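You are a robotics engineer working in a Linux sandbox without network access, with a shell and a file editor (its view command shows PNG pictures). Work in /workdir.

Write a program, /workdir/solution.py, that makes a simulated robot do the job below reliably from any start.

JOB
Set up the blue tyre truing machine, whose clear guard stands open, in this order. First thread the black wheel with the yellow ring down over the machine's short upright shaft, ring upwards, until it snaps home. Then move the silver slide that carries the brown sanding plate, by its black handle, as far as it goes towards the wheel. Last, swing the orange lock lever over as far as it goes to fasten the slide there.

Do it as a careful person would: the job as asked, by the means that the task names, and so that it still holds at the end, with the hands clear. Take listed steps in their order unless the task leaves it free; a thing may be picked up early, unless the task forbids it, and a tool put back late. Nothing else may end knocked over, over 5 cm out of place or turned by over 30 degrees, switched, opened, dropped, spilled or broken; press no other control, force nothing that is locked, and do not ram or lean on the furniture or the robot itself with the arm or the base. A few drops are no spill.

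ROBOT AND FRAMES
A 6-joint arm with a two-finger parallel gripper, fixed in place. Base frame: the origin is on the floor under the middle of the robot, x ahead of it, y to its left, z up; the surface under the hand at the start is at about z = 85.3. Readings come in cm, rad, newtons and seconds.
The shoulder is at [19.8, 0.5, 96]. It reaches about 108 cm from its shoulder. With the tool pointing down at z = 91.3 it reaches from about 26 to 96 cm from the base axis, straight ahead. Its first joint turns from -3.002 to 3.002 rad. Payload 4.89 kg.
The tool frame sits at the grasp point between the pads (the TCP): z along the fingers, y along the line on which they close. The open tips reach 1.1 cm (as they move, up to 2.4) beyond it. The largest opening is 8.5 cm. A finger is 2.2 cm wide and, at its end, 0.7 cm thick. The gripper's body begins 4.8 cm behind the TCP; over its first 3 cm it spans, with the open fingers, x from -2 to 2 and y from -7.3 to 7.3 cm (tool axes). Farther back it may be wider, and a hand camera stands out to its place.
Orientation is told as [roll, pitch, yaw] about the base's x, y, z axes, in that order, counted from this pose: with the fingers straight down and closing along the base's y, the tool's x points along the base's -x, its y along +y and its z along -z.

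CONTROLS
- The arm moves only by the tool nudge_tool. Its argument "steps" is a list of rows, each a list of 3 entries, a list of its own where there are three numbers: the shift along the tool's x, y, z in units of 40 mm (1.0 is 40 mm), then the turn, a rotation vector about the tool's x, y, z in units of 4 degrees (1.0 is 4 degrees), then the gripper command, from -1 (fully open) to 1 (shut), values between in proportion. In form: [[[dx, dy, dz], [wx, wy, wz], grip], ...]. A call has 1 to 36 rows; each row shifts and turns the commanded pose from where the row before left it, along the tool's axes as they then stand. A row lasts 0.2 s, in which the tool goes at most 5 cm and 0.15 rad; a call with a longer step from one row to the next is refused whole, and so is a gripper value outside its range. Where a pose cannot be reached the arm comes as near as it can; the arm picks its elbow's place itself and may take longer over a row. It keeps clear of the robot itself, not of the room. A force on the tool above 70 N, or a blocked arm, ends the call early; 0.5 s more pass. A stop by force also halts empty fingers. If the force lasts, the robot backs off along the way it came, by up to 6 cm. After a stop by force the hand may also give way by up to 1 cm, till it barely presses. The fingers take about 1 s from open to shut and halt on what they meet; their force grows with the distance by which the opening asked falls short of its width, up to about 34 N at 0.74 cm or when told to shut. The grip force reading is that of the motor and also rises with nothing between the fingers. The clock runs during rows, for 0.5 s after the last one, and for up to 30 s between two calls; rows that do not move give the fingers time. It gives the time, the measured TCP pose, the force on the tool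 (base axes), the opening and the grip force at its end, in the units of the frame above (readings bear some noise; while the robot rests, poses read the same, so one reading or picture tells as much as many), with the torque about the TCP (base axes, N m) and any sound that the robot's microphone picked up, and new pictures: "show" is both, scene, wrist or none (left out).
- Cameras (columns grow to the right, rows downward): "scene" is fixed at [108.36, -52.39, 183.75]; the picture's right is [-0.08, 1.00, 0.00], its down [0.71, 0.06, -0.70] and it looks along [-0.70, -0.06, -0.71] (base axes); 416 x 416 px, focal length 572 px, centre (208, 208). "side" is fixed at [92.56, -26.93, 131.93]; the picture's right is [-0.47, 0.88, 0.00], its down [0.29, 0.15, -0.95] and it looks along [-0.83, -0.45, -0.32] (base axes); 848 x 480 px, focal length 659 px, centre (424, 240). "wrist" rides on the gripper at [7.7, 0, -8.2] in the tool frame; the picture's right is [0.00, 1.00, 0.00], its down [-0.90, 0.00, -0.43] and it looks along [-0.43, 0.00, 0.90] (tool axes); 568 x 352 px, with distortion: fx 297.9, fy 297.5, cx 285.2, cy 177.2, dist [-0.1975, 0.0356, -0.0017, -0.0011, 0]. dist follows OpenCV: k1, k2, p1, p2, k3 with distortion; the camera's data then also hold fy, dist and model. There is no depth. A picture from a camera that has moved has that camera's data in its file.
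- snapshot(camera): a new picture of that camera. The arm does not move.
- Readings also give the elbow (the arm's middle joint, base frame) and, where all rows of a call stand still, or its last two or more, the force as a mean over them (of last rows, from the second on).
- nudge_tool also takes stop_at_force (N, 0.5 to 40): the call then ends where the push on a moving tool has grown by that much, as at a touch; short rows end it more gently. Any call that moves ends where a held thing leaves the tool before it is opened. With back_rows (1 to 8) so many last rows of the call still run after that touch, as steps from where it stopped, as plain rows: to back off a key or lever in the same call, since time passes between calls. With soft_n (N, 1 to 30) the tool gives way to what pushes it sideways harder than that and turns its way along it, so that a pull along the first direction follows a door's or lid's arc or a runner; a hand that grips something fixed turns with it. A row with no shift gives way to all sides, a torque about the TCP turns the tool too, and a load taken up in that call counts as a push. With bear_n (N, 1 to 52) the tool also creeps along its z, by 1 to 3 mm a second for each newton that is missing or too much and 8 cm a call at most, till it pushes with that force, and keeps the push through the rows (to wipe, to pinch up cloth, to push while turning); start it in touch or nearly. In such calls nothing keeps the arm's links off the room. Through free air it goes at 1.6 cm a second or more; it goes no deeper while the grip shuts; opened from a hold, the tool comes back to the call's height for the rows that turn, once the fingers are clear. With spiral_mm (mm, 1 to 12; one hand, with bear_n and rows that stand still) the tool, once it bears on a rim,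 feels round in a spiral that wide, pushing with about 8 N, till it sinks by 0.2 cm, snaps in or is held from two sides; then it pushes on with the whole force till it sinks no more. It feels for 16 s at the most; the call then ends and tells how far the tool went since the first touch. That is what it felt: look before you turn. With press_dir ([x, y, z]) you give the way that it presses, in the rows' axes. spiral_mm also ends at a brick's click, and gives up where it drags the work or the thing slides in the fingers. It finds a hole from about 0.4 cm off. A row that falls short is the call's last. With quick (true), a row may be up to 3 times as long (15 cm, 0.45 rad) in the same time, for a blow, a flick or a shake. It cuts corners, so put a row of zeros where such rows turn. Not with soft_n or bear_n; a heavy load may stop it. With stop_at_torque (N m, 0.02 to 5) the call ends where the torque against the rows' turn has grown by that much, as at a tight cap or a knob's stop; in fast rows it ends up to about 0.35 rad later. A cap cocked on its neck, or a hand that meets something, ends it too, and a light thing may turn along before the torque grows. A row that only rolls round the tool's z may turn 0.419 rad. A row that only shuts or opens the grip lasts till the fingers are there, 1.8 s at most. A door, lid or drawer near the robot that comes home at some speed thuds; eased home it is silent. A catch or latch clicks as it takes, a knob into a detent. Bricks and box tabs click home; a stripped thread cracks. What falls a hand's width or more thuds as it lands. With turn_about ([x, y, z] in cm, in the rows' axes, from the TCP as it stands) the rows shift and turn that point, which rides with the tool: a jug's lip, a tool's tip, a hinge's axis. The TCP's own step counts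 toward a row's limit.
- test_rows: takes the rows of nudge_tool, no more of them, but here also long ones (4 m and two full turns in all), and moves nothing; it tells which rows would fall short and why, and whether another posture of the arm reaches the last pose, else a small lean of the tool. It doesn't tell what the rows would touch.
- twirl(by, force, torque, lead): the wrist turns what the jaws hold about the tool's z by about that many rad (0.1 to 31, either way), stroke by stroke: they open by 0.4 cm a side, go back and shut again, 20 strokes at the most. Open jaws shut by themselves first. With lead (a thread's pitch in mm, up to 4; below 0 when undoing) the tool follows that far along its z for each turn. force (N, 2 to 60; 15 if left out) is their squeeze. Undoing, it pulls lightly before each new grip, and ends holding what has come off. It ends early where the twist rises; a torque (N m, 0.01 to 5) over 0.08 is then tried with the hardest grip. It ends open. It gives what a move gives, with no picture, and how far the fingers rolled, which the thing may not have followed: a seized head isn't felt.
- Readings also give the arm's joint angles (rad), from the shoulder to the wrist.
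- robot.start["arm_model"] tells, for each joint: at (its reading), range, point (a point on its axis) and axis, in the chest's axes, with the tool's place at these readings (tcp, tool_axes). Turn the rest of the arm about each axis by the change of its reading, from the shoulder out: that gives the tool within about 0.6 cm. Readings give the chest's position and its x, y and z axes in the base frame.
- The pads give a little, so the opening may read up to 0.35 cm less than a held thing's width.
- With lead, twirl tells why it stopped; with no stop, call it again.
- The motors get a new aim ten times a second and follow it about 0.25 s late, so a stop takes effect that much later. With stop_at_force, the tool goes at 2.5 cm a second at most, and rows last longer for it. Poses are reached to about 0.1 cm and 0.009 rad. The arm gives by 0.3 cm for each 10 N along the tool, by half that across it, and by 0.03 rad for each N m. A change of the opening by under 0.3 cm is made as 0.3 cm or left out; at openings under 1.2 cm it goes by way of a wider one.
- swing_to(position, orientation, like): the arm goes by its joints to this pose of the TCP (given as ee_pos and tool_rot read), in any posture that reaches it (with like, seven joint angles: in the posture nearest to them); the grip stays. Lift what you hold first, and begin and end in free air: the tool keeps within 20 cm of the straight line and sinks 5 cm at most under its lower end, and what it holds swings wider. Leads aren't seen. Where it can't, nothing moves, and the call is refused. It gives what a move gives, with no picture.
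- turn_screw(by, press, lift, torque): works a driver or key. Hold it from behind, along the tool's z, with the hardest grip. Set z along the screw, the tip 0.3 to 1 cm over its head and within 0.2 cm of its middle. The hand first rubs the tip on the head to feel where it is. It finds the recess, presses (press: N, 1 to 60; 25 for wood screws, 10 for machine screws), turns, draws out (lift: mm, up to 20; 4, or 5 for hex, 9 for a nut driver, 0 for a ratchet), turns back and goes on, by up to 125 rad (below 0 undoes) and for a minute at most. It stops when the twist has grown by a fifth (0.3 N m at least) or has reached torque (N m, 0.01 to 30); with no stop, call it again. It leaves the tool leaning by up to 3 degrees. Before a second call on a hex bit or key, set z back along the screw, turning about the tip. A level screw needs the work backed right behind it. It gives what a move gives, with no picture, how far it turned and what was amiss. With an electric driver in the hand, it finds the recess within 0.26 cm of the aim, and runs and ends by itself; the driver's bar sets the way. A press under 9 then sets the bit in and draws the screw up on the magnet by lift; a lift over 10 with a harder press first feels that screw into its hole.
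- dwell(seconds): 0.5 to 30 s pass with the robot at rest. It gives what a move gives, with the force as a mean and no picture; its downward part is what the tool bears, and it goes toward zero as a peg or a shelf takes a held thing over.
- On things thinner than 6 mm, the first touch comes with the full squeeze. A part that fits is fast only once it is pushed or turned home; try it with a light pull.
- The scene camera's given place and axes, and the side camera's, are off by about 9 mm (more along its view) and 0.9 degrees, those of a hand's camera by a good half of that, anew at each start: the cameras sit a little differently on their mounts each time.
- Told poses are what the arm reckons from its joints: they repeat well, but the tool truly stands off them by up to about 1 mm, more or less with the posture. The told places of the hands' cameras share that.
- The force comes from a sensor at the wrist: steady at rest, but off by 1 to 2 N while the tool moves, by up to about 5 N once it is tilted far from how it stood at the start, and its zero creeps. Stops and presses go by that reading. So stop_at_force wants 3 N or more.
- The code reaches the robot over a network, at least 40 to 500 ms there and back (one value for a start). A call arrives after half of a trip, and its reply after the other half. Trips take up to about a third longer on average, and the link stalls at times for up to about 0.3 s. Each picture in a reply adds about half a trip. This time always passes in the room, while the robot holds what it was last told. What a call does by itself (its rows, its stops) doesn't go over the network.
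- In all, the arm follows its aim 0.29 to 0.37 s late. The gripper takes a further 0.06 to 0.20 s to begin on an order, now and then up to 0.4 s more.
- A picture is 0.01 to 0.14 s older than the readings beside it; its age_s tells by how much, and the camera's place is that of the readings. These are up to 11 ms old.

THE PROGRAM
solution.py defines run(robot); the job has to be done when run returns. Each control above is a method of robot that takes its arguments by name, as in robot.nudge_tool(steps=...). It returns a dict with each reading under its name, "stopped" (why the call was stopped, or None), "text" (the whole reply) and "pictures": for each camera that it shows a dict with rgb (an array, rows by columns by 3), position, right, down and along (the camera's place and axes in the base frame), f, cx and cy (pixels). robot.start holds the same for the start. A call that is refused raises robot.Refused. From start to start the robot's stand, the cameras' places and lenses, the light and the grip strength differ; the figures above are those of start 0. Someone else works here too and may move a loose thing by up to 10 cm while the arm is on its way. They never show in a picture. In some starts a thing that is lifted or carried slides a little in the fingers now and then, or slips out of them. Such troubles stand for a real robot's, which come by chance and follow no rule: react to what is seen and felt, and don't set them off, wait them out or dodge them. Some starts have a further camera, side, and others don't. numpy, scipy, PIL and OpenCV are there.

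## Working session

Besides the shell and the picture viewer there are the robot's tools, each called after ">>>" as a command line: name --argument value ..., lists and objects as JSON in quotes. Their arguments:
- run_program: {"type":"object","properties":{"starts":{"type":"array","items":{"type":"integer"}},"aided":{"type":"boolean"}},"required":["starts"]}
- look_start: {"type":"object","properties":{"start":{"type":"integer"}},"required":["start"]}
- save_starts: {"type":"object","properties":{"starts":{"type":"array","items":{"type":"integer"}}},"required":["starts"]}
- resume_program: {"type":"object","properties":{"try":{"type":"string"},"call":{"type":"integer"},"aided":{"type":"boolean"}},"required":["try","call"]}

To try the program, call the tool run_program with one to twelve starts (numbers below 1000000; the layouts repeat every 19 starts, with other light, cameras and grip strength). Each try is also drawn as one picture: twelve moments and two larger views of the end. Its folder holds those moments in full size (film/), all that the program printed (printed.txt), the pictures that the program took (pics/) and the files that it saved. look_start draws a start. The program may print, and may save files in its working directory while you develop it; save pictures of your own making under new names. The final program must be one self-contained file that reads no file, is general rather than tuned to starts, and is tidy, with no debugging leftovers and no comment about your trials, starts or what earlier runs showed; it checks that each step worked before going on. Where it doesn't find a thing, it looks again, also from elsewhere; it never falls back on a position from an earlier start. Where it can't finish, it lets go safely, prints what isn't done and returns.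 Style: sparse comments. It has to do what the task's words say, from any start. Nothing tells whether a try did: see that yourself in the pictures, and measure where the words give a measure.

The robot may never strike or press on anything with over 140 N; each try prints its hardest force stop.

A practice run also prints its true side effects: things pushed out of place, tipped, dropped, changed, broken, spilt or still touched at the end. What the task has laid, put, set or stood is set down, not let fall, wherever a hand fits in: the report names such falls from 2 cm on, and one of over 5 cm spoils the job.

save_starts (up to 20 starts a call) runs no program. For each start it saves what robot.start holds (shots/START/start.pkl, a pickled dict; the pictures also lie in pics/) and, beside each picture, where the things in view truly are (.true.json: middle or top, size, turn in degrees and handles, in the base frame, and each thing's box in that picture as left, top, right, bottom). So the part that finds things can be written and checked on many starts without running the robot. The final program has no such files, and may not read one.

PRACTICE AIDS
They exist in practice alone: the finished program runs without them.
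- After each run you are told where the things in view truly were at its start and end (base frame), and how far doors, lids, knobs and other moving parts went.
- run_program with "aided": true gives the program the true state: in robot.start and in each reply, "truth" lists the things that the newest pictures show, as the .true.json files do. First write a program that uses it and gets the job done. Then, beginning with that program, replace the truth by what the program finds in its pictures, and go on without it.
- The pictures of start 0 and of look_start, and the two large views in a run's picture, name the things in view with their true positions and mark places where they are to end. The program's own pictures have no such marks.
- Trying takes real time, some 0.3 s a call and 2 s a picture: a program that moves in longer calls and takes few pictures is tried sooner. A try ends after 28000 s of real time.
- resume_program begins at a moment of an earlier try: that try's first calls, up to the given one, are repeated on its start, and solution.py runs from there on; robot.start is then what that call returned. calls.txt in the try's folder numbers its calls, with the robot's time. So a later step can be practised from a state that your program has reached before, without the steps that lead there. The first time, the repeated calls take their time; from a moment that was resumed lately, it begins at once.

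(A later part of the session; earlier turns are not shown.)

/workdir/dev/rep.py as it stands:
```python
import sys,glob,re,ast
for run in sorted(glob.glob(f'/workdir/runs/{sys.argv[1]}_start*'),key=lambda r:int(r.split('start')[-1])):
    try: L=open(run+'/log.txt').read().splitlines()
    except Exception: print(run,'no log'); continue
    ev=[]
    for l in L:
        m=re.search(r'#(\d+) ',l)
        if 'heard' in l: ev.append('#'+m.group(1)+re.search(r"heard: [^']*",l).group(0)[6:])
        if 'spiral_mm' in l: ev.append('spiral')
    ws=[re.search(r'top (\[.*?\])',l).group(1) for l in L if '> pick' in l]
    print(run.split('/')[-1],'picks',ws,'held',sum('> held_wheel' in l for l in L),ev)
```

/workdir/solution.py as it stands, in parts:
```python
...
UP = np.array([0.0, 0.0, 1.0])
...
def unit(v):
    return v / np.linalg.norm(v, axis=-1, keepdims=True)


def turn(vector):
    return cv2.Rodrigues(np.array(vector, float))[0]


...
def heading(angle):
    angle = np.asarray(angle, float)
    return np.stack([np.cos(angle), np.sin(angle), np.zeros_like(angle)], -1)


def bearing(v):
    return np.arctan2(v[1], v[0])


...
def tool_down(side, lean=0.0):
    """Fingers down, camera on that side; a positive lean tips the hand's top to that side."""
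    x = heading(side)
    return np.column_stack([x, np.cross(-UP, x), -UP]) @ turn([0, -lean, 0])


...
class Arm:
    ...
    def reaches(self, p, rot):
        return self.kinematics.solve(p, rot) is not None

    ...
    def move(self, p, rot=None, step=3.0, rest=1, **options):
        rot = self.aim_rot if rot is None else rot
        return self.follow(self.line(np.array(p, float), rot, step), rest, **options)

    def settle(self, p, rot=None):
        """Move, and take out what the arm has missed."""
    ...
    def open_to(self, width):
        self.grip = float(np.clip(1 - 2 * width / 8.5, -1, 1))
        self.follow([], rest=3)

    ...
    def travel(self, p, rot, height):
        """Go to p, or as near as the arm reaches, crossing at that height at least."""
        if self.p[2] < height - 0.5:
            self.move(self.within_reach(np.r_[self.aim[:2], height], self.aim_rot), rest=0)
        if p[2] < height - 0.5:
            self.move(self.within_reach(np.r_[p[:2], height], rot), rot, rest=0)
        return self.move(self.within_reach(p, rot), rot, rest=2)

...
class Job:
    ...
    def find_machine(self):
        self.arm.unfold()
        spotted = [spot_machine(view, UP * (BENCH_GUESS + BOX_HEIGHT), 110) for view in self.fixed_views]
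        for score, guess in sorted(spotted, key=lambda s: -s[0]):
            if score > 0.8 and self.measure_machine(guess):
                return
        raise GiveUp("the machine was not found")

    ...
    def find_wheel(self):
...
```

```bash
cd /workdir; python3 dev/rep.py 016; grep -h "< held_wheel" runs/016_start*/log.txt | awk '{print $0}' | sed 's/.*ax//' | sort | uniq -c | sort -rn | head -12; for s in 2 3 4 5 6 7 8 9 10 11 12 13; do grep "bear_n" runs/016_start$s/log.txt | cut -c1-150; done
```

```text
016_start2 picks ['[ 54.35 -68.6   88.73]'] held 3 ['#31 snap']
016_start3 picks ['[ 50.9  -72.16  88.73]'] held 3 ['#28 snap']
016_start4 picks ['[ 58.02 -72.12  88.79]'] held 3 ['#31 snap']
016_start5 picks ['[ 54.46 -68.58  88.72]'] held 3 ['#30 snap']
016_start6 picks ['[ 50.86 -72.13  88.77]'] held 3 ['#31 snap']
016_start7 picks ['[ 57.9  -72.26  88.79]'] held 3 ['#29 snap']
016_start8 picks ['[ 54.54 -68.59  88.85]'] held 4 ['#32 snap']
016_start9 picks ['[ 50.96 -72.21  88.8 ]'] held 4 ['#33 snap']
016_start10 picks ['[ 58.04 -72.11  88.75]'] held 4 ['#33 snap']
016_start11 picks ['[ 54.45 -68.61  88.85]'] held 3 ['#28 snap']
016_start12 picks ['[ 50.87 -72.09  88.73]'] held 3 ['#31 snap']
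016_start13 picks ['[ 57.91 -72.19  88.82]'] held 3 ['#29 snap']
     11  [-0.01 -0.01  1.  ] seen 1.00)
      6  [-0.01 -0.    1.  ] seen 1.00)
      5  [-0.   -0.01  1.  ] seen 1.00)
      2  [-0.02 -0.01  1.  ] seen 0.97)
      2  [-0.01 -0.01  1.  ] seen 0.99)
      2  [-0. -0.  1.] seen 1.00)
      1  [0.02 0.01 1.  ] seen 1.00)
      1  [-0.03 -0.02  1.  ] seen 0.98)
      1  [-0.02 -0.02  1.  ] seen 0.97)
      1  [-0.02 -0.01  1.  ] seen 1.00)
      1  [-0.02 -0.01  1.  ] seen 0.98)
      1  [-0.02 -0.01  1.  ] seen 0.96)
    #31 54.5 10 {'bear_n': 25} [30.01, -71.05, 96.78] F [-0.15, 3.07, 21.18] w 4.32  ['heard: snap'] [([30.1, -71.1, 95.7], 0)]
    #28 50.8 10 {'bear_n': 25} [26.44, -74.71, 96.93] F [-0.13, 2.47, 20.76] w 4.29  ['heard: snap'] [([26.5, -74.6, 95.7], 0)]
    #31 53.2 10 {'bear_n': 25} [33.61, -74.6, 96.83] F [-0.4, 1.73, 20.87] w 4.31  ['heard: snap'] [([33.6, -74.6, 95.7], 0)]
    #30 55.1 10 {'bear_n': 25} [30.03, -71.07, 96.75] F [-2.14, 2.92, 21.13] w 4.32  ['heard: snap'] [([30.1, -71.1, 95.7], 0)]
    #31 59.3 10 {'bear_n': 25} [26.48, -74.62, 96.81] F [-1.37, 2.07, 20.98] w 4.29  ['heard: snap'] [([26.5, -74.6, 95.7], 0)]
    #29 50.8 10 {'bear_n': 25} [33.49, -74.65, 96.82] F [-1.25, 2.09, 21.04] w 4.32  ['heard: snap'] [([33.6, -74.6, 95.7], 0)]
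    #32 50.9 10 {'bear_n': 25} [30.08, -71.17, 96.87] F [0.63, 1.08, 20.95] w 4.29  ['heard: snap'] [([30.1, -71.1, 95.7], 0)]
    #33 63.8 10 {'bear_n': 25} [26.54, -74.65, 96.84] F [-0.11, 2.37, 20.72] w 4.32  ['heard: snap'] [([26.5, -74.6, 95.7], 0)]
    #33 61.4 10 {'bear_n': 25} [33.67, -74.6, 96.81] F [-2.15, 3.74, 20.95] w 4.28  ['heard: snap'] [([33.6, -74.6, 95.7], 0)]
    #28 63.4 10 {'bear_n': 25} [30.07, -71.13, 97.02] F [-0.17, 4.26, 20.93] w 4.32  ['heard: snap'] [([30.1, -71.1, 95.7], 0)]
    #31 53.1 10 {'bear_n': 25} [26.53, -74.57, 96.36] F [-1.44, 0.23, 18.97] w 4.33  ['heard: snap'] [([26.5, -74.6, 95.7], 0)]
    #29 51.5 10 {'bear_n': 25} [33.48, -74.65, 96.89] F [0.64, 1.29, 20.77] w 4.32  ['heard: snap'] [([33.6, -74.6, 95.7], 0)]
```

>>> run_program --starts '[104729,557,90210,333333,71,8128,654321,2024]'

```text
start 104729: the program ran to its end; ended at 136 s after 75 calls; force stops 0; side effects: none; picture: runs/017_start104729/film.png
truly, at the start (base frame, cm): truer arbor middle [33.6, -74.6, 93.8], turned to 0.0 degrees (shut 0.0, open 360.0); truer feed slide middle [27.7, -68.8, 93.8], slid to 0.0 (shut 0.0, open 2.6); truer feed lock lever middle [28.4, -65.7, 94.2], turned to 0.0 degrees (shut 0.0, open 70.0); tyre warmer plug middle [-2.6, -66.2, 94.2], turned 135.0 degrees; tyre warmer lid middle [22.6, -45.3, 93.4], turned to -0.0 degrees (shut 0.0, open 105.0); tyre warmer cord middle [6.3, -58.3, 86.1]; warmer heat dial middle [26.4, -35.5, 92.5], turned to 0.0 degrees (shut 0.0, open 140.0)
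truly, at the end (base frame, cm): truer arbor middle [33.6, -74.6, 93.8], turned to 1.3 degrees (shut 0.0, open 360.0); truer feed slide middle [29.6, -70.6, 93.8], slid to 2.59 (shut 0.0, open 2.6); truer feed lock lever middle [29.9, -66.0, 94.2], turned to 70.0 degrees (shut 0.0, open 70.0); sprung abrasive plate middle [32.0, -73.0, 95.8], slid to 0.07 (shut 0.0, open 0.3); yellow-ringed rear wheel middle [33.6, -74.6, 95.7], turned 146.0 degrees; truer power switch middle [41.7, -71.4, 92.4], slid to 0.0 (shut 0.0, open 1.0); truer guard middle [26.0, -81.7, 96.5], turned to 105.0 degrees (shut 0.0, open 105.0); tyre truer middle [31.8, -70.0, 90.9], turned 135.0 degrees; tyre truer plug middle [8.8, -77.5, 94.2], turned 135.0 degrees; tyre truer cord middle [14.3, -74.7, 86.7]; blue-ringed rear wheel middle [53.0, -67.9, 87.1], turned -175.0 degrees; tyre warmer lid middle [22.6, -45.3, 93.4], turned to -0.0 degrees (shut 0.0, open 105.0); hex driver middle [49.6, -51.7, 93.8], turned 135.0 degrees; hex driver middle [52.1, -54.2, 93.8], turned 135.0 degrees; hex driver middle [54.7, -56.8, 93.8], turned 135.0 degrees; treaded touring wheel middle [52.1, -86.6, 89.8], turned -162.0 degrees
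truly, parts that move: truer arbor turns from 0 (shut) to 360 (open) degrees: 0 at the start, 0 to 1.3 on the way, 1.3 at the end; truer feed slide slides from 0 (shut) to 26 (open) mm: 0 at the start, 0 to 26 on the way, 25.9 at the end; truer feed lock lever turns from 0 (shut) to 70 (open) degrees: 0 at the start, 0 to 70 on the way, 70 at the end; tyre warmer lid turns from 0 (shut) to 105 (open) degrees: -0 at the start, -0 to -0 on the way, -0 at the end; warmer heat dial turns from 0 (shut) to 140 (open) degrees: 0 at the start, 0 to 0 on the way, 0 at the end; sprung abrasive plate slides from 0 (shut) to 3 (open) mm: -0 at the start, -0 to 0.7 on the way, 0.7 at the end; truer guard turns from 0 (shut) to 105 (open) degrees: 105 at the start, 105 to 105 on the way, 105 at the end; truer power switch slides from 0 (shut) to 10 (open) mm: 0 at the start, 0 to 0 on the way, 0 at the end

start 557: the program ran to its end; ended at 117 s after 72 calls; force stops 0; side effects: none; picture: runs/017_start557/film.png
truly, at the start (base frame, cm): truer arbor middle [26.5, -74.6, 93.8], turned to 0.0 degrees (shut 0.0, open 360.0); truer feed slide middle [20.7, -68.8, 93.8], slid to 0.0 (shut 0.0, open 2.6); truer feed lock lever middle [21.3, -65.7, 94.2], turned to 0.0 degrees (shut 0.0, open 70.0); tyre warmer lid middle [15.5, -45.3, 93.4], turned to -0.0 degrees (shut 0.0, open 105.0); warmer heat dial middle [19.4, -35.5, 92.5], turned to 0.0 degrees (shut 0.0, open 140.0); tyre warmer middle [17.7, -43.1, 88.9], turned 135.0 degrees; hex driver middle [42.5, -51.7, 93.8], turned 135.0 degrees; sprung abrasive plate middle [23.1, -71.2, 95.8], slid to -0.0 (shut 0.0, open 0.3); sponge middle [42.4, -42.4, 86.9]; hex driver middle [45.0, -54.2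, 93.8], turned 135.0 degrees; microfibre cloth middle [34.7, -23.7, 85.3], its own corners [[49.0, -22.6, 85.3], [34.0, -9.7, 85.3], [21.1, -24.7, 85.6], [36.0, -37.5, 85.3]], 100% lying open; tyre truer middle [24.7, -70.0, 90.9], turned 135.0 degrees; hex driver middle [47.6, -56.8, 93.8], turned 135.0 degrees; truer power switch middle [34.6, -71.4, 92.4], slid to 0.0 (shut 0.0, open 1.0); driver stand middle [46.3, -55.5, 87.6], turned 135.0 degrees; tyre warmer cord middle [-0.8, -58.3, 86.1]
truly, at the end (base frame, cm): truer arbor middle [26.5, -74.6, 93.8], turned to 0.7 degrees (shut 0.0, open 360.0); truer feed slide middle [22.5, -70.6, 93.8], slid to 2.59 (shut 0.0, open 2.6); truer feed lock lever middle [22.8, -66.0, 94.2], turned to 70.0 degrees (shut 0.0, open 70.0); sprung abrasive plate middle [24.9, -73.0, 95.8], slid to 0.07 (shut 0.0, open 0.3); yellow-ringed rear wheel middle [26.5, -74.6, 95.7], turned 146.0 degrees; truer power switch middle [34.7, -71.4, 92.4], slid to 0.0 (shut 0.0, open 1.0); truer guard middle [19.0, -81.7, 96.5], turned to 105.0 degrees (shut 0.0, open 105.0); tyre truer middle [24.8, -70.0, 90.9], turned 135.0 degrees; tyre truer plug middle [1.7, -77.5, 94.2], turned 135.0 degrees; tyre truer cord middle [7.3, -74.7, 86.7]; blue-ringed rear wheel middle [46.0, -67.9, 87.1], turned -175.0 degrees; tyre warmer lid middle [15.5, -45.3, 93.4], turned to -0.0 degrees (shut 0.0, open 105.0); hex driver middle [42.5, -51.7, 93.8], turned 135.0 degrees; hex driver middle [45.0, -54.2, 93.8], turned 135.0 degrees; hex driver middle [47.6, -56.8, 93.8], turned 135.0 degrees; treaded touring wheel middle [45.0, -86.6, 89.8], turned -162.0 degrees
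truly, parts that move: truer arbor turns from 0 (shut) to 360 (open) degrees: 0 at the start, 0 to 0.7 on the way, 0.7 at the end; truer feed slide slides from 0 (shut) to 26 (open) mm: 0 at the start, 0 to 26 on the way, 25.9 at the end; truer feed lock lever turns from 0 (shut) to 70 (open) degrees: 0 at the start, 0 to 70 on the way, 70 at the end; tyre warmer lid turns from 0 (shut) to 105 (open) degrees: -0 at the start, -0 to -0 on the way, -0 at the end; warmer heat dial turns from 0 (shut) to 140 (open) degrees: 0 at the start, 0 to 0 on the way, 0 at the end; sprung abrasive plate slides from 0 (shut) to 3 (open) mm: -0 at the start, -0 to 0.8 on the way, 0.7 at the end; truer power switch slides from 0 (shut) to 10 (open) mm: 0 at the start, 0 to 0 on the way, 0 at the end; truer guard turns from 0 (shut) to 105 (open) degrees: 105 at the start, 105 to 105 on the way, 105 at the end

start 90210: the program ran to its end; ended at 115 s after 73 calls; force stops 0; side effects: none; picture: runs/017_start90210/film.png
truly, at the start (base frame, cm): truer arbor middle [30.1, -71.1, 93.8], turned to 0.0 degrees (shut 0.0, open 360.0); truer feed slide middle [24.2, -65.2, 93.8], slid to 0.0 (shut 0.0, open 2.6); truer feed lock lever middle [24.9, -62.2, 94.2], turned to 0.0 degrees (shut 0.0, open 70.0); sponge middle [46.0, -38.9, 86.9]; hex driver middle [46.0, -48.2, 93.8], turned 135.0 degrees; hex driver middle [48.6, -50.7, 93.8], turned 135.0 degrees; warmer heat dial middle [22.9, -32.0, 92.5], turned to 0.0 degrees (shut 0.0, open 140.0); microfibre cloth middle [38.2, -20.2, 85.3], its own corners [[52.5, -19.0, 85.3], [37.6, -6.2, 85.3], [24.6, -21.2, 85.6], [39.5, -34.0, 85.3]], 100% lying open; dusting brush middle [61.4, -38.5, 85.8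], turned -155.0 degrees; hex driver middle [51.1, -53.2, 93.8], turned 135.0 degrees; driver stand middle [49.9, -52.0, 87.6], turned 135.0 degrees; hex driver middle [53.7, -55.8, 93.8], turned 135.0 degrees; tyre warmer lid middle [19.0, -41.8, 93.4], turned to -0.0 degrees (shut 0.0, open 105.0); tyre warmer middle [21.2, -39.6, 88.9], turned 135.0 degrees
truly, at the end (base frame, cm): truer arbor middle [30.1, -71.1, 93.8], turned to -0.7 degrees (shut 0.0, open 360.0); truer feed slide middle [26.0, -67.1, 93.8], slid to 2.59 (shut 0.0, open 2.6); truer feed lock lever middle [26.4, -62.5, 94.2], turned to 70.0 degrees (shut 0.0, open 70.0); sprung abrasive plate middle [28.5, -69.5, 95.8], slid to 0.05 (shut 0.0, open 0.3); yellow-ringed rear wheel middle [30.1, -71.1, 95.7], turned 150.0 degrees; truer power switch middle [38.2, -67.9, 92.4], slid to 0.0 (shut 0.0, open 1.0); truer guard middle [22.5, -78.2, 96.5], turned to 105.0 degrees (shut 0.0, open 105.0); tyre truer middle [28.3, -66.5, 90.9], turned 135.0 degrees; tyre truer plug middle [5.2, -74.0, 94.2], turned 135.0 degrees; tyre truer cord middle [10.8, -71.1, 86.7]; blue-ringed rear wheel middle [49.5, -64.3, 87.1], turned -175.0 degrees; tyre warmer lid middle [19.0, -41.8, 93.4], turned to -0.0 degrees (shut 0.0, open 105.0); hex driver middle [46.0, -48.2, 93.8], turned 135.0 degrees; hex driver middle [48.6, -50.7, 93.8], turned 135.0 degrees; hex driver middle [51.1, -53.2, 93.8], turned 135.0 degrees; treaded touring wheel middle [48.5, -83.1, 89.8], turned -162.0 degrees
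truly, parts that move: truer arbor turns from 0 (shut) to 360 (open) degrees: 0 at the start, -0.7 to 0 on the way, -0.7 at the end; truer feed slide slides from 0 (shut) to 26 (open) mm: 0 at the start, 0 to 26 on the way, 25.9 at the end; truer feed lock lever turns from 0 (shut) to 70 (open) degrees: 0 at the start, 0 to 70 on the way, 70 at the end; warmer heat dial turns from 0 (shut) to 140 (open) degrees: 0 at the start, 0 to 0 on the way, 0 at the end; tyre warmer lid turns from 0 (shut) to 105 (open) degrees: -0 at the start, -0 to -0 on the way, -0 at the end; sprung abrasive plate slides from 0 (shut) to 3 (open) mm: -0 at the start, -0 to 0.6 on the way, 0.5 at the end; truer power switch slides from 0 (shut) to 10 (open) mm: 0 at the start, 0 to 0 on the way, 0 at the end; truer guard turns from 0 (shut) to 105 (open) degrees: 105 at the start, 105 to 105 on the way, 105 at the end

start 333333: the program ran to its end; ended at 116 s after 69 calls; force stops 0; side effects: none; picture: runs/017_start333333/film.png
truly, at the start (base frame, cm): truer arbor middle [30.1, -71.1, 93.8], turned to 0.0 degrees (shut 0.0, open 360.0); truer feed slide middle [24.2, -65.2, 93.8], slid to 0.0 (shut 0.0, open 2.6); truer feed lock lever middle [24.9, -62.2, 94.2], turned to 0.0 degrees (shut 0.0, open 70.0); sponge middle [46.0, -38.9, 86.9]; hex driver middle [46.0, -48.2, 93.8], turned 135.0 degrees; microfibre cloth middle [38.2, -20.2, 85.3], its own corners [[52.5, -19.0, 85.3], [37.6, -6.2, 85.3], [24.6, -21.2, 85.6], [39.5, -34.0, 85.3]], 100% lying open; hex driver middle [48.6, -50.7, 93.8], turned 135.0 degrees; warmer heat dial middle [22.9, -32.0, 92.5], turned to 0.0 degrees (shut 0.0, open 140.0); dusting brush middle [61.4, -38.5,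 85.8], turned -155.0 degrees; hex driver middle [51.1, -53.2, 93.8], turned 135.0 degrees; driver stand middle [49.9, -52.0, 87.6], turned 135.0 degrees; hex driver middle [53.7, -55.8, 93.8], turned 135.0 degrees; tyre warmer lid middle [19.0, -41.8, 93.4], turned to -0.0 degrees (shut 0.0, open 105.0); tyre warmer middle [21.2, -39.6, 88.9], turned 135.0 degrees; spur gear middle [69.7, -49.9, 85.9], turned 135.0 degrees
truly, at the end (base frame, cm): truer arbor middle [30.1, -71.1, 93.8], turned to 0.9 degrees (shut 0.0, open 360.0); truer feed slide middle [26.0, -67.1, 93.8], slid to 2.59 (shut 0.0, open 2.6); truer feed lock lever middle [26.4, -62.5, 94.2], turned to 70.0 degrees (shut 0.0, open 70.0); sprung abrasive plate middle [28.5, -69.5, 95.8], slid to 0.07 (shut 0.0, open 0.3); yellow-ringed rear wheel middle [30.1, -71.1, 95.7], turned 146.0 degrees; truer power switch middle [38.2, -67.9, 92.4], slid to 0.0 (shut 0.0, open 1.0); truer guard middle [22.5, -78.2, 96.5], turned to 105.0 degrees (shut 0.0, open 105.0); tyre truer middle [28.3, -66.5, 90.9], turned 135.0 degrees; tyre truer plug middle [5.2, -74.0, 94.2], turned 135.0 degrees; tyre truer cord middle [10.8, -71.1, 86.7]; blue-ringed rear wheel middle [49.5, -64.3, 87.1], turned -175.0 degrees; tyre warmer lid middle [19.0, -41.8, 93.4], turned to -0.0 degrees (shut 0.0, open 105.0); hex driver middle [46.0, -48.2, 93.8], turned 135.0 degrees; hex driver middle [48.6, -50.7, 93.8], turned 135.0 degrees; hex driver middle [51.1, -53.2, 93.8], turned 135.0 degrees; treaded touring wheel middle [48.5, -83.1, 89.8], turned -162.0 degrees
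truly, parts that move: truer arbor turns from 0 (shut) to 360 (open) degrees: 0 at the start, 0 to 0.9 on the way, 0.9 at the end; truer feed slide slides from 0 (shut) to 26 (open) mm: 0 at the start, 0 to 26 on the way, 25.9 at the end; truer feed lock lever turns from 0 (shut) to 70 (open) degrees: 0 at the start, 0 to 70 on the way, 70 at the end; warmer heat dial turns from 0 (shut) to 140 (open) degrees: 0 at the start, 0 to 0 on the way, 0 at the end; tyre warmer lid turns from 0 (shut) to 105 (open) degrees: -0 at the start, -0 to -0 on the way, -0 at the end; sprung abrasive plate slides from 0 (shut) to 3 (open) mm: -0 at the start, -0 to 0.8 on the way, 0.7 at the end; truer power switch slides from 0 (shut) to 10 (open) mm: 0 at the start, 0 to 0 on the way, 0 at the end; truer guard turns from 0 (shut) to 105 (open) degrees: 105 at the start, 105 to 105 on the way, 105 at the end

start 71: the program ran to its end; ended at 115 s after 72 calls; force stops 0; side effects: none; picture: runs/017_start71/film.png
truly, at the start (base frame, cm): truer arbor middle [30.1, -71.1, 93.8], turned to 0.0 degrees (shut 0.0, open 360.0); truer feed slide middle [24.2, -65.2, 93.8], slid to 0.0 (shut 0.0, open 2.6); truer feed lock lever middle [24.9, -62.2, 94.2], turned to 0.0 degrees (shut 0.0, open 70.0); hex driver middle [46.0, -48.2, 93.8], turned 135.0 degrees; sponge middle [46.0, -38.9, 86.9]; hex driver middle [48.6, -50.7, 93.8], turned 135.0 degrees; warmer heat dial middle [22.9, -32.0, 92.5], turned to 0.0 degrees (shut 0.0, open 140.0); hex driver middle [51.1, -53.2, 93.8], turned 135.0 degrees; microfibre cloth middle [38.2, -20.2, 85.3], its own corners [[52.5, -19.0, 85.3], [37.6, -6.2, 85.3], [24.6, -21.2, 85.6], [39.5, -34.0, 85.3]], 100%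 lying open; driver stand middle [49.9, -52.0, 87.6], turned 135.0 degrees; dusting brush middle [61.4, -38.5, 85.8], turned -155.0 degrees; tyre warmer lid middle [19.0, -41.8, 93.4], turned to -0.0 degrees (shut 0.0, open 105.0); hex driver middle [53.7, -55.8, 93.8], turned 135.0 degrees; tyre warmer middle [21.2, -39.6, 88.9], turned 135.0 degrees
truly, at the end (base frame, cm): truer arbor middle [30.1, -71.1, 93.8], turned to 0.6 degrees (shut 0.0, open 360.0); truer feed slide middle [26.0, -67.1, 93.8], slid to 2.59 (shut 0.0, open 2.6); truer feed lock lever middle [26.4, -62.5, 94.2], turned to 70.0 degrees (shut 0.0, open 70.0); sprung abrasive plate middle [28.5, -69.5, 95.8], slid to 0.07 (shut 0.0, open 0.3); yellow-ringed rear wheel middle [30.1, -71.1, 95.7], turned 146.0 degrees; truer power switch middle [38.2, -67.9, 92.4], slid to 0.0 (shut 0.0, open 1.0); truer guard middle [22.5, -78.2, 96.5], turned to 105.0 degrees (shut 0.0, open 105.0); tyre truer middle [28.3, -66.5, 90.9], turned 135.0 degrees; tyre truer plug middle [5.2, -74.0, 94.2], turned 135.0 degrees; tyre truer cord middle [10.8, -71.1, 86.7]; blue-ringed rear wheel middle [49.5, -64.3, 87.1], turned -175.0 degrees; tyre warmer lid middle [19.0, -41.8, 93.4], turned to -0.0 degrees (shut 0.0, open 105.0); hex driver middle [46.0, -48.2, 93.8], turned 135.0 degrees; hex driver middle [48.6, -50.7, 93.8], turned 135.0 degrees; hex driver middle [51.1, -53.2, 93.8], turned 135.0 degrees; treaded touring wheel middle [48.5, -83.1, 89.8], turned -162.0 degrees
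truly, parts that move: truer arbor turns from 0 (shut) to 360 (open) degrees: 0 at the start, 0 to 0.6 on the way, 0.6 at the end; truer feed slide slides from 0 (shut) to 26 (open) mm: 0 at the start, 0 to 26 on the way, 25.9 at the end; truer feed lock lever turns from 0 (shut) to 70 (open) degrees: 0 at the start, 0 to 70 on the way, 70 at the end; warmer heat dial turns from 0 (shut) to 140 (open) degrees: 0 at the start, 0 to 0 on the way, 0 at the end; tyre warmer lid turns from 0 (shut) to 105 (open) degrees: -0 at the start, -0 to -0 on the way, -0 at the end; sprung abrasive plate slides from 0 (shut) to 3 (open) mm: -0 at the start, -0 to 0.8 on the way, 0.7 at the end; truer power switch slides from 0 (shut) to 10 (open) mm: 0 at the start, 0 to 0 on the way, 0 at the end; truer guard turns from 0 (shut) to 105 (open) degrees: 105 at the start, 105 to 105 on the way, 105 at the end

start 8128: the program ran to its end; ended at 151 s after 73 calls; force stops 0; side effects: none; picture: runs/017_start8128/film.png
truly, at the start (base frame, cm): truer arbor middle [33.6, -74.6, 93.8], turned to 0.0 degrees (shut 0.0, open 360.0); truer feed slide middle [27.7, -68.8, 93.8], slid to 0.0 (shut 0.0, open 2.6); truer feed lock lever middle [28.4, -65.7, 94.2], turned to 0.0 degrees (shut 0.0, open 70.0); tyre warmer lid middle [22.6, -45.3, 93.4], turned to -0.0 degrees (shut 0.0, open 105.0); warmer heat dial middle [26.4, -35.5, 92.5], turned to 0.0 degrees (shut 0.0, open 140.0); tyre warmer middle [24.7, -43.1, 88.9], turned 135.0 degrees; sprung abrasive plate middle [30.2, -71.2, 95.8], slid to -0.0 (shut 0.0, open 0.3); hex driver middle [49.6, -51.7, 93.8], turned 135.0 degrees; hex driver middle [52.1, -54.2, 93.8], turned 135.0 degrees; sponge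 middle [49.5, -42.4, 86.9]; tyre truer middle [31.8, -70.0, 90.9], turned 135.0 degrees; truer power switch middle [41.7, -71.4, 92.4], slid to 0.0 (shut 0.0, open 1.0); hex driver middle [54.7, -56.8, 93.8], turned 135.0 degrees; driver stand middle [53.4, -55.5, 87.6], turned 135.0 degrees; hex driver middle [57.2, -59.3, 93.8], turned 135.0 degrees; truer guard middle [26.0, -81.7, 96.5], turned to 105.0 degrees (shut 0.0, open 105.0)
truly, at the end (base frame, cm): truer arbor middle [33.6, -74.6, 93.8], turned to 0.8 degrees (shut 0.0, open 360.0); truer feed slide middle [29.6, -70.6, 93.8], slid to 2.59 (shut 0.0, open 2.6); truer feed lock lever middle [29.9, -66.0, 94.2], turned to 70.0 degrees (shut 0.0, open 70.0); sprung abrasive plate middle [32.0, -73.0, 95.8], slid to 0.07 (shut 0.0, open 0.3); yellow-ringed rear wheel middle [33.6, -74.6, 95.7], turned 146.0 degrees; truer power switch middle [41.7, -71.4, 92.4], slid to 0.0 (shut 0.0, open 1.0); truer guard middle [26.0, -81.7, 96.5], turned to 105.0 degrees (shut 0.0, open 105.0); tyre truer middle [31.8, -70.0, 90.9], turned 135.0 degrees; tyre truer plug middle [8.8, -77.5, 94.2], turned 135.0 degrees; tyre truer cord middle [14.4, -74.7, 86.7]; blue-ringed rear wheel middle [53.0, -67.9, 87.1], turned -175.0 degrees; tyre warmer lid middle [22.6, -45.3, 93.4], turned to -0.0 degrees (shut 0.0, open 105.0); hex driver middle [49.6, -51.7, 93.8], turned 135.0 degrees; hex driver middle [52.1, -54.2, 93.8], turned 135.0 degrees; hex driver middle [54.7, -56.8, 93.8], turned 135.0 degrees; treaded touring wheel middle [52.1, -86.6, 89.8], turned -162.0 degrees
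truly, parts that move: truer arbor turns from 0 (shut) to 360 (open) degrees: 0 at the start, 0 to 0.8 on the way, 0.8 at the end; truer feed slide slides from 0 (shut) to 26 (open) mm: 0 at the start, 0 to 26 on the way, 25.9 at the end; truer feed lock lever turns from 0 (shut) to 70 (open) degrees: 0 at the start, 0 to 70 on the way, 70 at the end; tyre warmer lid turns from 0 (shut) to 105 (open) degrees: -0 at the start, -0 to -0 on the way, -0 at the end; warmer heat dial turns from 0 (shut) to 140 (open) degrees: 0 at the start, 0 to 0 on the way, 0 at the end; sprung abrasive plate slides from 0 (shut) to 3 (open) mm: -0 at the start, -0 to 0.8 on the way, 0.7 at the end; truer power switch slides from 0 (shut) to 10 (open) mm: 0 at the start, 0 to 0 on the way, 0 at the end; truer guard turns from 0 (shut) to 105 (open) degrees: 105 at the start, 105 to 105 on the way, 105 at the end

start 654321: the program ran to its end; ended at 123 s after 72 calls; force stops 0; side effects: none; picture: runs/017_start654321/film.png
truly, at the start (base frame, cm): truer arbor middle [30.1, -71.1, 93.8], turned to 0.0 degrees (shut 0.0, open 360.0); truer feed slide middle [24.2, -65.2, 93.8], slid to 0.0 (shut 0.0, open 2.6); truer feed lock lever middle [24.9, -62.2, 94.2], turned to 0.0 degrees (shut 0.0, open 70.0); tyre warmer lid middle [19.0, -41.8, 93.4], turned to -0.0 degrees (shut 0.0, open 105.0); warmer heat dial middle [22.9, -32.0, 92.5], turned to 0.0 degrees (shut 0.0, open 140.0); tyre warmer middle [21.2, -39.6, 88.9], turned 135.0 degrees; sprung abrasive plate middle [26.7, -67.7, 95.8], slid to -0.0 (shut 0.0, open 0.3); tyre warmer cord middle [2.7, -54.7, 86.1]; tyre warmer plug middle [-6.1, -62.7, 94.2], turned 135.0 degrees; tyre truer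 middle [28.3, -66.5, 90.9], turned 135.0 degrees; tyre truer plug middle [5.2, -74.0, 94.2], turned 135.0 degrees; truer guard middle [22.5, -78.2, 96.5], turned to 105.0 degrees (shut 0.0, open 105.0); truer power switch middle [38.2, -67.9, 92.4], slid to 0.0 (shut 0.0, open 1.0); hex driver middle [46.0, -48.2, 93.8], turned 135.0 degrees; tyre truer cord middle [10.8, -71.1, 86.7]; hex driver middle [48.6, -50.7, 93.8], turned 135.0 degrees
truly, at the end (base frame, cm): truer arbor middle [30.1, -71.1, 93.8], turned to 0.9 degrees (shut 0.0, open 360.0); truer feed slide middle [26.0, -67.1, 93.8], slid to 2.59 (shut 0.0, open 2.6); truer feed lock lever middle [26.4, -62.5, 94.2], turned to 70.0 degrees (shut 0.0, open 70.0); sprung abrasive plate middle [28.5, -69.5, 95.8], slid to 0.07 (shut 0.0, open 0.3); yellow-ringed rear wheel middle [30.1, -71.1, 95.7], turned 146.0 degrees; truer power switch middle [38.2, -67.9, 92.4], slid to 0.0 (shut 0.0, open 1.0); truer guard middle [22.5, -78.2, 96.5], turned to 105.0 degrees (shut 0.0, open 105.0); tyre truer middle [28.3, -66.5, 90.9], turned 135.0 degrees; tyre truer plug middle [5.2, -74.0, 94.2], turned 135.0 degrees; tyre truer cord middle [10.8, -71.1, 86.7]; blue-ringed rear wheel middle [49.5, -64.3, 87.1], turned -175.0 degrees; tyre warmer lid middle [19.0, -41.8, 93.4], turned to -0.0 degrees (shut 0.0, open 105.0); hex driver middle [46.0, -48.2, 93.8], turned 135.0 degrees; hex driver middle [48.6, -50.7, 93.8], turned 135.0 degrees; hex driver middle [51.1, -53.2, 93.8], turned 135.0 degrees; treaded touring wheel middle [48.5, -83.1, 89.8], turned -162.0 degrees
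truly, parts that move: truer arbor turns from 0 (shut) to 360 (open) degrees: 0 at the start, 0 to 0.9 on the way, 0.9 at the end; truer feed slide slides from 0 (shut) to 26 (open) mm: 0 at the start, 0 to 26 on the way, 25.9 at the end; truer feed lock lever turns from 0 (shut) to 70 (open) degrees: 0 at the start, 0 to 70 on the way, 70 at the end; tyre warmer lid turns from 0 (shut) to 105 (open) degrees: -0 at the start, -0 to -0 on the way, -0 at the end; warmer heat dial turns from 0 (shut) to 140 (open) degrees: 0 at the start, 0 to 0 on the way, 0 at the end; sprung abrasive plate slides from 0 (shut) to 3 (open) mm: -0 at the start, -0 to 0.8 on the way, 0.7 at the end; truer guard turns from 0 (shut) to 105 (open) degrees: 105 at the start, 105 to 105 on the way, 105 at the end; truer power switch slides from 0 (shut) to 10 (open) mm: 0 at the start, 0 to 0 on the way, 0 at the end

start 2024: the program ran to its end; ended at 117 s after 65 calls; force stops 0; side effects: none; picture: runs/017_start2024/film.png
truly, at the start (base frame, cm): truer arbor middle [33.6, -74.6, 93.8], turned to 0.0 degrees (shut 0.0, open 360.0); truer feed slide middle [27.7, -68.8, 93.8], slid to 0.0 (shut 0.0, open 2.6); truer feed lock lever middle [28.4, -65.7, 94.2], turned to 0.0 degrees (shut 0.0, open 70.0); tyre warmer plug middle [-2.6, -66.2, 94.2], turned 135.0 degrees; tyre warmer lid middle [22.6, -45.3, 93.4], turned to -0.0 degrees (shut 0.0, open 105.0); tyre truer plug middle [8.8, -77.5, 94.2], turned 135.0 degrees; tyre warmer cord middle [6.3, -58.3, 86.1]; sprung abrasive plate middle [30.2, -71.2, 95.8], slid to -0.0 (shut 0.0, open 0.3); tyre warmer middle [24.7, -43.1, 88.9], turned 135.0 degrees; warmer heat dial middle [26.4, -35.5,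 92.5], turned to 0.0 degrees (shut 0.0, open 140.0); tyre truer cord middle [14.3, -74.7, 86.7]; truer guard middle [26.0, -81.7, 96.5], turned to 105.0 degrees (shut 0.0, open 105.0); tyre truer middle [31.8, -70.0, 90.9], turned 135.0 degrees; truer power switch middle [41.7, -71.4, 92.4], slid to 0.0 (shut 0.0, open 1.0)
truly, at the end (base frame, cm): truer arbor middle [33.6, -74.6, 93.8], turned to 2.2 degrees (shut 0.0, open 360.0); truer feed slide middle [29.6, -70.6, 93.8], slid to 2.59 (shut 0.0, open 2.6); truer feed lock lever middle [29.9, -66.0, 94.2], turned to 70.0 degrees (shut 0.0, open 70.0); sprung abrasive plate middle [32.0, -73.0, 95.8], slid to 0.07 (shut 0.0, open 0.3); yellow-ringed rear wheel middle [33.6, -74.6, 95.7], turned 147.0 degrees; truer power switch middle [41.7, -71.4, 92.4], slid to 0.0 (shut 0.0, open 1.0); truer guard middle [26.0, -81.7, 96.5], turned to 105.0 degrees (shut 0.0, open 105.0); tyre truer middle [31.8, -70.0, 90.9], turned 135.0 degrees; tyre truer plug middle [8.8, -77.5, 94.2], turned 135.0 degrees; tyre truer cord middle [14.3, -74.7, 86.7]; blue-ringed rear wheel middle [53.0, -67.9, 87.1], turned -175.0 degrees; tyre warmer lid middle [22.6, -45.3, 93.4], turned to -0.0 degrees (shut 0.0, open 105.0); hex driver middle [49.6, -51.7, 93.8], turned 135.0 degrees; hex driver middle [52.1, -54.2, 93.8], turned 135.0 degrees; hex driver middle [54.7, -56.8, 93.8], turned 135.0 degrees; treaded touring wheel middle [52.1, -86.6, 89.8], turned -162.0 degrees
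truly, parts that move: truer arbor turns from 0 (shut) to 360 (open) degrees: 0 at the start, -0.2 to 2.2 on the way, 2.2 at the end; truer feed slide slides from 0 (shut) to 26 (open) mm: 0 at the start, 0 to 26 on the way, 25.9 at the end; truer feed lock lever turns from 0 (shut) to 70 (open) degrees: 0 at the start, 0 to 70 on the way, 70 at the end; tyre warmer lid turns from 0 (shut) to 105 (open) degrees: -0 at the start, -0 to -0 on the way, -0 at the end; sprung abrasive plate slides from 0 (shut) to 3 (open) mm: -0 at the start, -0 to 0.7 on the way, 0.7 at the end; warmer heat dial turns from 0 (shut) to 140 (open) degrees: 0 at the start, 0 to 0 on the way, 0 at the end; truer guard turns from 0 (shut) to 105 (open) degrees: 105 at the start, 105 to 105 on the way, 105 at the end; truer power switch slides from 0 (shut) to 10 (open) mm: 0 at the start, 0 to 0 on the way, 0 at the end
```

```bash
cd /workdir; python3 dev/rep.py 017; for r in runs/017_start*; do grep "bear_n" $r/log.txt | cut -c1-120; done; grep -h "< held_wheel" runs/017_start*/log.txt | sed 's/.*seen//' | sort | uniq -c; grep -h "= spot_machine" runs/01[567]_start*/log.txt | sed 's/.*(\([0-9.]*\) M.*/\1/' | sort -n | head -8 | tr '\n' ' '; grep -h "^    = fit_machine.*\] \[.* .* .* .* .*\])" runs/017_start*/log.txt | cut -c1-140
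```

```text
017_start71 picks ['[ 54.43 -68.59  88.66]'] held 3 ['#32 snap']
017_start557 picks ['[ 50.74 -72.23  88.92]'] held 3 ['#30 snap']
017_start2024 picks ['[ 57.87 -72.13  88.82]'] held 3 ['#28 snap']
017_start8128 picks ['[ 57.88 -72.1   88.75]'] held 3 ['#30 snap']
017_start90210 picks ['[ 54.4  -68.61  88.79]'] held 4 ['#32 snap']
017_start104729 picks ['[ 57.97 -72.11  88.73]'] held 3 ['#35 snap']
017_start333333 picks ['[ 54.37 -68.55  88.78]'] held 3 ['#29 snap']
017_start654321 picks ['[ 54.37 -68.57  88.66]'] held 4 ['#31 snap']
    #35 71.4 10 {'bear_n': 25} [33.56, -74.63, 96.58] F [-1.14, 2.6, 20.19] w 4.33  ['heard: snap'] 
    #28 52.9 10 {'bear_n': 25} [33.51, -74.58, 96.55] F [-0.4, 0.52, 19.0] w 4.32  ['heard: snap'] 
    #29 51.3 10 {'bear_n': 25} [30.07, -71.03, 96.8] F [-2.94, 1.82, 20.49] w 4.33  ['heard: snap'] 
    #30 51.7 10 {'bear_n': 25} [26.37, -74.69, 96.96] F [0.09, 2.04, 20.97] w 4.32  ['heard: snap'] 
    #31 54.8 10 {'bear_n': 25} [30.03, -71.11, 96.69] F [-0.04, 3.83, 20.37] w 4.3  ['heard: snap'] 
    #32 53.4 10 {'bear_n': 25} [30.08, -71.06, 96.72] F [0.6, 5.65, 21.05] w 4.32  ['heard: snap'] 
    #30 66.3 10 {'bear_n': 25} [33.5, -74.64, 96.92] F [-1.62, -0.83, 20.99] w 4.32  ['heard: snap'] 
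    #32 52.7 10 {'bear_n': 25} [30.06, -71.06, 97.08] F [-1.33, 3.33, 21.29] w 4.28  ['heard: snap'] 
      1  0.94)
      1  0.96)
      4  0.99)
     20  1.00)
1.20 1.23 1.23 1.25 1.25 1.26 1.26 1.26     = fit_machine (M([ 31.81 -70.02  91.63] -44.8) [-0.28 -0.05  0.18  0.01 -0.   -0.  ] [0.87 0.78 0.91 0.81 0.85])
    = fit_machine (M([ 31.74 -69.96  91.72] -45.1) [-0.21  0.57  0.11 -0.    0.01 -0.01] [0.87 0.74 0.91 0.83 0.86])
    = fit_machine (M([ 28.26 -66.43  91.68] -44.8) [ 0.21  0.27 -1.27 -0.   -0.01 -0.  ] [0.87 0.78 0.9  0.81 0.85])
    = fit_machine (M([ 24.64 -70.09  91.82] -44.9) [ 0.14  0.47 -0.7   0.01 -0.    0.01] [0.85 0.78 0.9  0.84 0.85])
    = fit_machine (M([ 28.23 -66.48  91.56] -44.9) [-0.25 -0.05  0.18 -0.    0.01 -0.  ] [0.88 0.78 0.92 0.83 0.86])
    = fit_machine (M([ 28.29 -66.49  91.56] -45.0) [-0.56 -0.15  0.2   0.01 -0.   -0.  ] [0.86 0.8  0.86 0.81 0.87])
    = fit_machine (M([ 31.73 -69.98  91.65] -44.8) [ 0.2  -0.37 -0.85 -0.   -0.01 -0.01] [0.87 0.76 0.9  0.83 0.86])
    = fit_machine (M([ 28.25 -66.47  91.69] -45.1) [-0.07 -0.04 -0.09  0.01  0.01  0.01] [0.85 0.79 0.92 0.83 0.86])
```

```bash
cd /workdir/dev; cp ../solution.py sol_v1.py; cat > e1.py <<'E'
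import pickle
def run(robot):
    np.set_printoptions(precision=2,suppress=True,linewidth=200)
    job=Job(robot); arm=job.arm; job.find_machine(); m=job.machine
    def tr():
        r=robot.snapshot(camera='wrist')
        for t in r['truth']:
            if 'yellow' in t['name']: return t
    def look_at(target,side):
        inward=heading(bearing(arm.kinematics.base-target))
        for k in np.arange(0,1.5,0.1):
            back=unit(UP+0.25*heading(side)+k*inward)
            rot=turn(unit(np.cross(UP,back))*np.arccos(back[2]))@tool_down(side)
            if arm.reaches(target+19*back,rot): break
        arm.travel(target+19*back,rot,m.origin[2]+12)
        return robot.snapshot(camera='wrist')
    n=[0]
    def survey(c):
        b=bearing(arm.kinematics.base-c)
        R=[look_at(c+1.5*UP,b+np.radians(a)) for a in ((-120,0,120) if arm.joints[6]>0 else (120,0,-120))]
        pickle.dump((R,job.mount,m.origin,m.yaw),open(f's_{n[0]}.pkl','wb')); n[0]+=1
        t=[t for r in R for t in r['truth'] if 'yellow' in t['name']][-1]; print(t); return np.array(t['centre'])
    def tip(c,side,L=np.radians(35)):
        r0,r1=tool_down(side,L),tool_down(side,-L)
        arm.open_to(5.8)
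        print('reach',arm.reaches(c-7*r0[:,2],r0),arm.reaches(c-7*r1[:,2],r1))
        arm.travel(c-14*r0[:,2],r0,m.origin[2]+12); arm.settle(c-5*r0[:,2])
        arm.move(c-1.1*r0[:,2],step=.4,stop_at_force=6); arm.open_to(0); w=arm.width
        arm.move(arm.aim+1.8*UP); c=c+1.8*UP
        arm.move(c-1.1*r1[:,2],r1); arm.move(arm.aim-2.5*UP,step=.2,stop_at_force=3.5); print('w',w,arm.width,arm.p,arm.stopped is not None)
        arm.open_to(5.8); arm.move(arm.aim-12*r1[:,2],step=1.5)
    w=job.find_wheel(); c=survey(w.middle)
    for i in range(4):
        tip(c,m.front+(np.pi if i>=2 else 0)); c=survey(c)
E
cat p[1-9]_*.py e1.py > ../solution.py
```

```text
(no output)
```

>>> run_program --starts '[0]' --aided true

```text
start 0: the program crashed; ended at 119 s after 55 calls; force stops 0; side effects: rear wheel tipped; truer feed was not taken as far as it goes; truer lock was not taken as far as it goes; picture: runs/018_start0/film.png
truly, at the start (base frame, cm): truer arbor middle [26.5, -74.6, 93.8], turned to 0.0 degrees (shut 0.0, open 360.0); truer feed slide middle [20.7, -68.8, 93.8], slid to 0.0 (shut 0.0, open 2.6); truer feed lock lever middle [21.3, -65.7, 94.2], turned to 0.0 degrees (shut 0.0, open 70.0); tyre warmer lid middle [15.5, -45.3, 93.4], turned to -0.0 degrees (shut 0.0, open 105.0); sprung abrasive plate middle [23.1, -71.2, 95.8], slid to -0.0 (shut 0.0, open 0.3); warmer heat dial middle [19.4, -35.5, 92.5], turned to 0.0 degrees (shut 0.0, open 140.0); tyre warmer middle [17.7, -43.1, 88.9], turned 135.0 degrees; tyre truer middle [24.7, -70.0, 90.9], turned 135.0 degrees; truer power switch middle [34.6, -71.4, 92.4], slid to 0.0 (shut 0.0, open 1.0); truer guard middle [19.0, -81.7, 96.5], turned to 105.0 degrees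 (shut 0.0, open 105.0); hex driver middle [42.5, -51.7, 93.8], turned 135.0 degrees; hex driver middle [45.0, -54.2, 93.8], turned 135.0 degrees; tyre truer plug middle [1.7, -77.5, 94.2], turned 135.0 degrees; hex driver middle [47.6, -56.8, 93.8], turned 135.0 degrees; tyre warmer cord middle [-0.8, -58.3, 86.1]; driver stand middle [46.3, -55.5, 87.6], turned 135.0 degrees
truly, at the end (base frame, cm): 
truly, parts that move: truer arbor turns from 0 (shut) to 360 (open) degrees: 0 at the start, 0 to 0 on the way, 0 at the end; truer feed slide slides from 0 (shut) to 26 (open) mm: 0 at the start, 0 to 0 on the way, 0 at the end; truer feed lock lever turns from 0 (shut) to 70 (open) degrees: 0 at the start, 0 to 0 on the way, 0 at the end; tyre warmer lid turns from 0 (shut) to 105 (open) degrees: -0 at the start, -0 to -0 on the way, -0 at the end; sprung abrasive plate slides from 0 (shut) to 3 (open) mm: -0 at the start, -0 to -0 on the way, -0 at the end; warmer heat dial turns from 0 (shut) to 140 (open) degrees: 0 at the start, 0 to 0 on the way, 0 at the end; truer power switch slides from 0 (shut) to 10 (open) mm: 0 at the start, 0 to 0 on the way, 0 at the end; truer guard turns from 0 (shut) to 105 (open) degrees: 105 at the start, 105 to 105 on the way, 105 at the end
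{'name': 'yellow-ringed rear wheel', 'centre': [50.9, -72.1, 87.1], 'size': [4.3, 4.3, 3.6], 'yaw': 145.0, 'tilt': 0, 'foot_top_z': [85.3, 88.9]}
reach True False
w 4.32 4.32 [ 50.36 -72.53  88.77] True
{'name': 'yellow-ringed rear wheel', 'centre': [50.2, -72.6, 87.5], 'size': [4.3, 4.3, 3.6], 'yaw': 135.0, 'tilt': 90, 'foot_top_z': [84.9, 90.0]}
reach True False
w 4.29 4.29 [ 49.68 -72.96  89.06] True
Traceback (most recent call last):
  File "solution.py", line 750, in run
    tip(c,m.front+(np.pi if i>=2 else 0)); c=survey(c)
                                             ~~~~~~^^^
  File "solution.py", line 738, in survey
    t=[t for r in R for t in r['truth'] if 'yellow' in t['name']][-1]; print(t); return np.array(t['centre'])
      ~~~~~~~~~~~~~~~~~~~~~~~~~~~~~~~~~~~~~~~~~~~~~~~~~~~~~~~~~~~^^^^
IndexError: list index out of range
```

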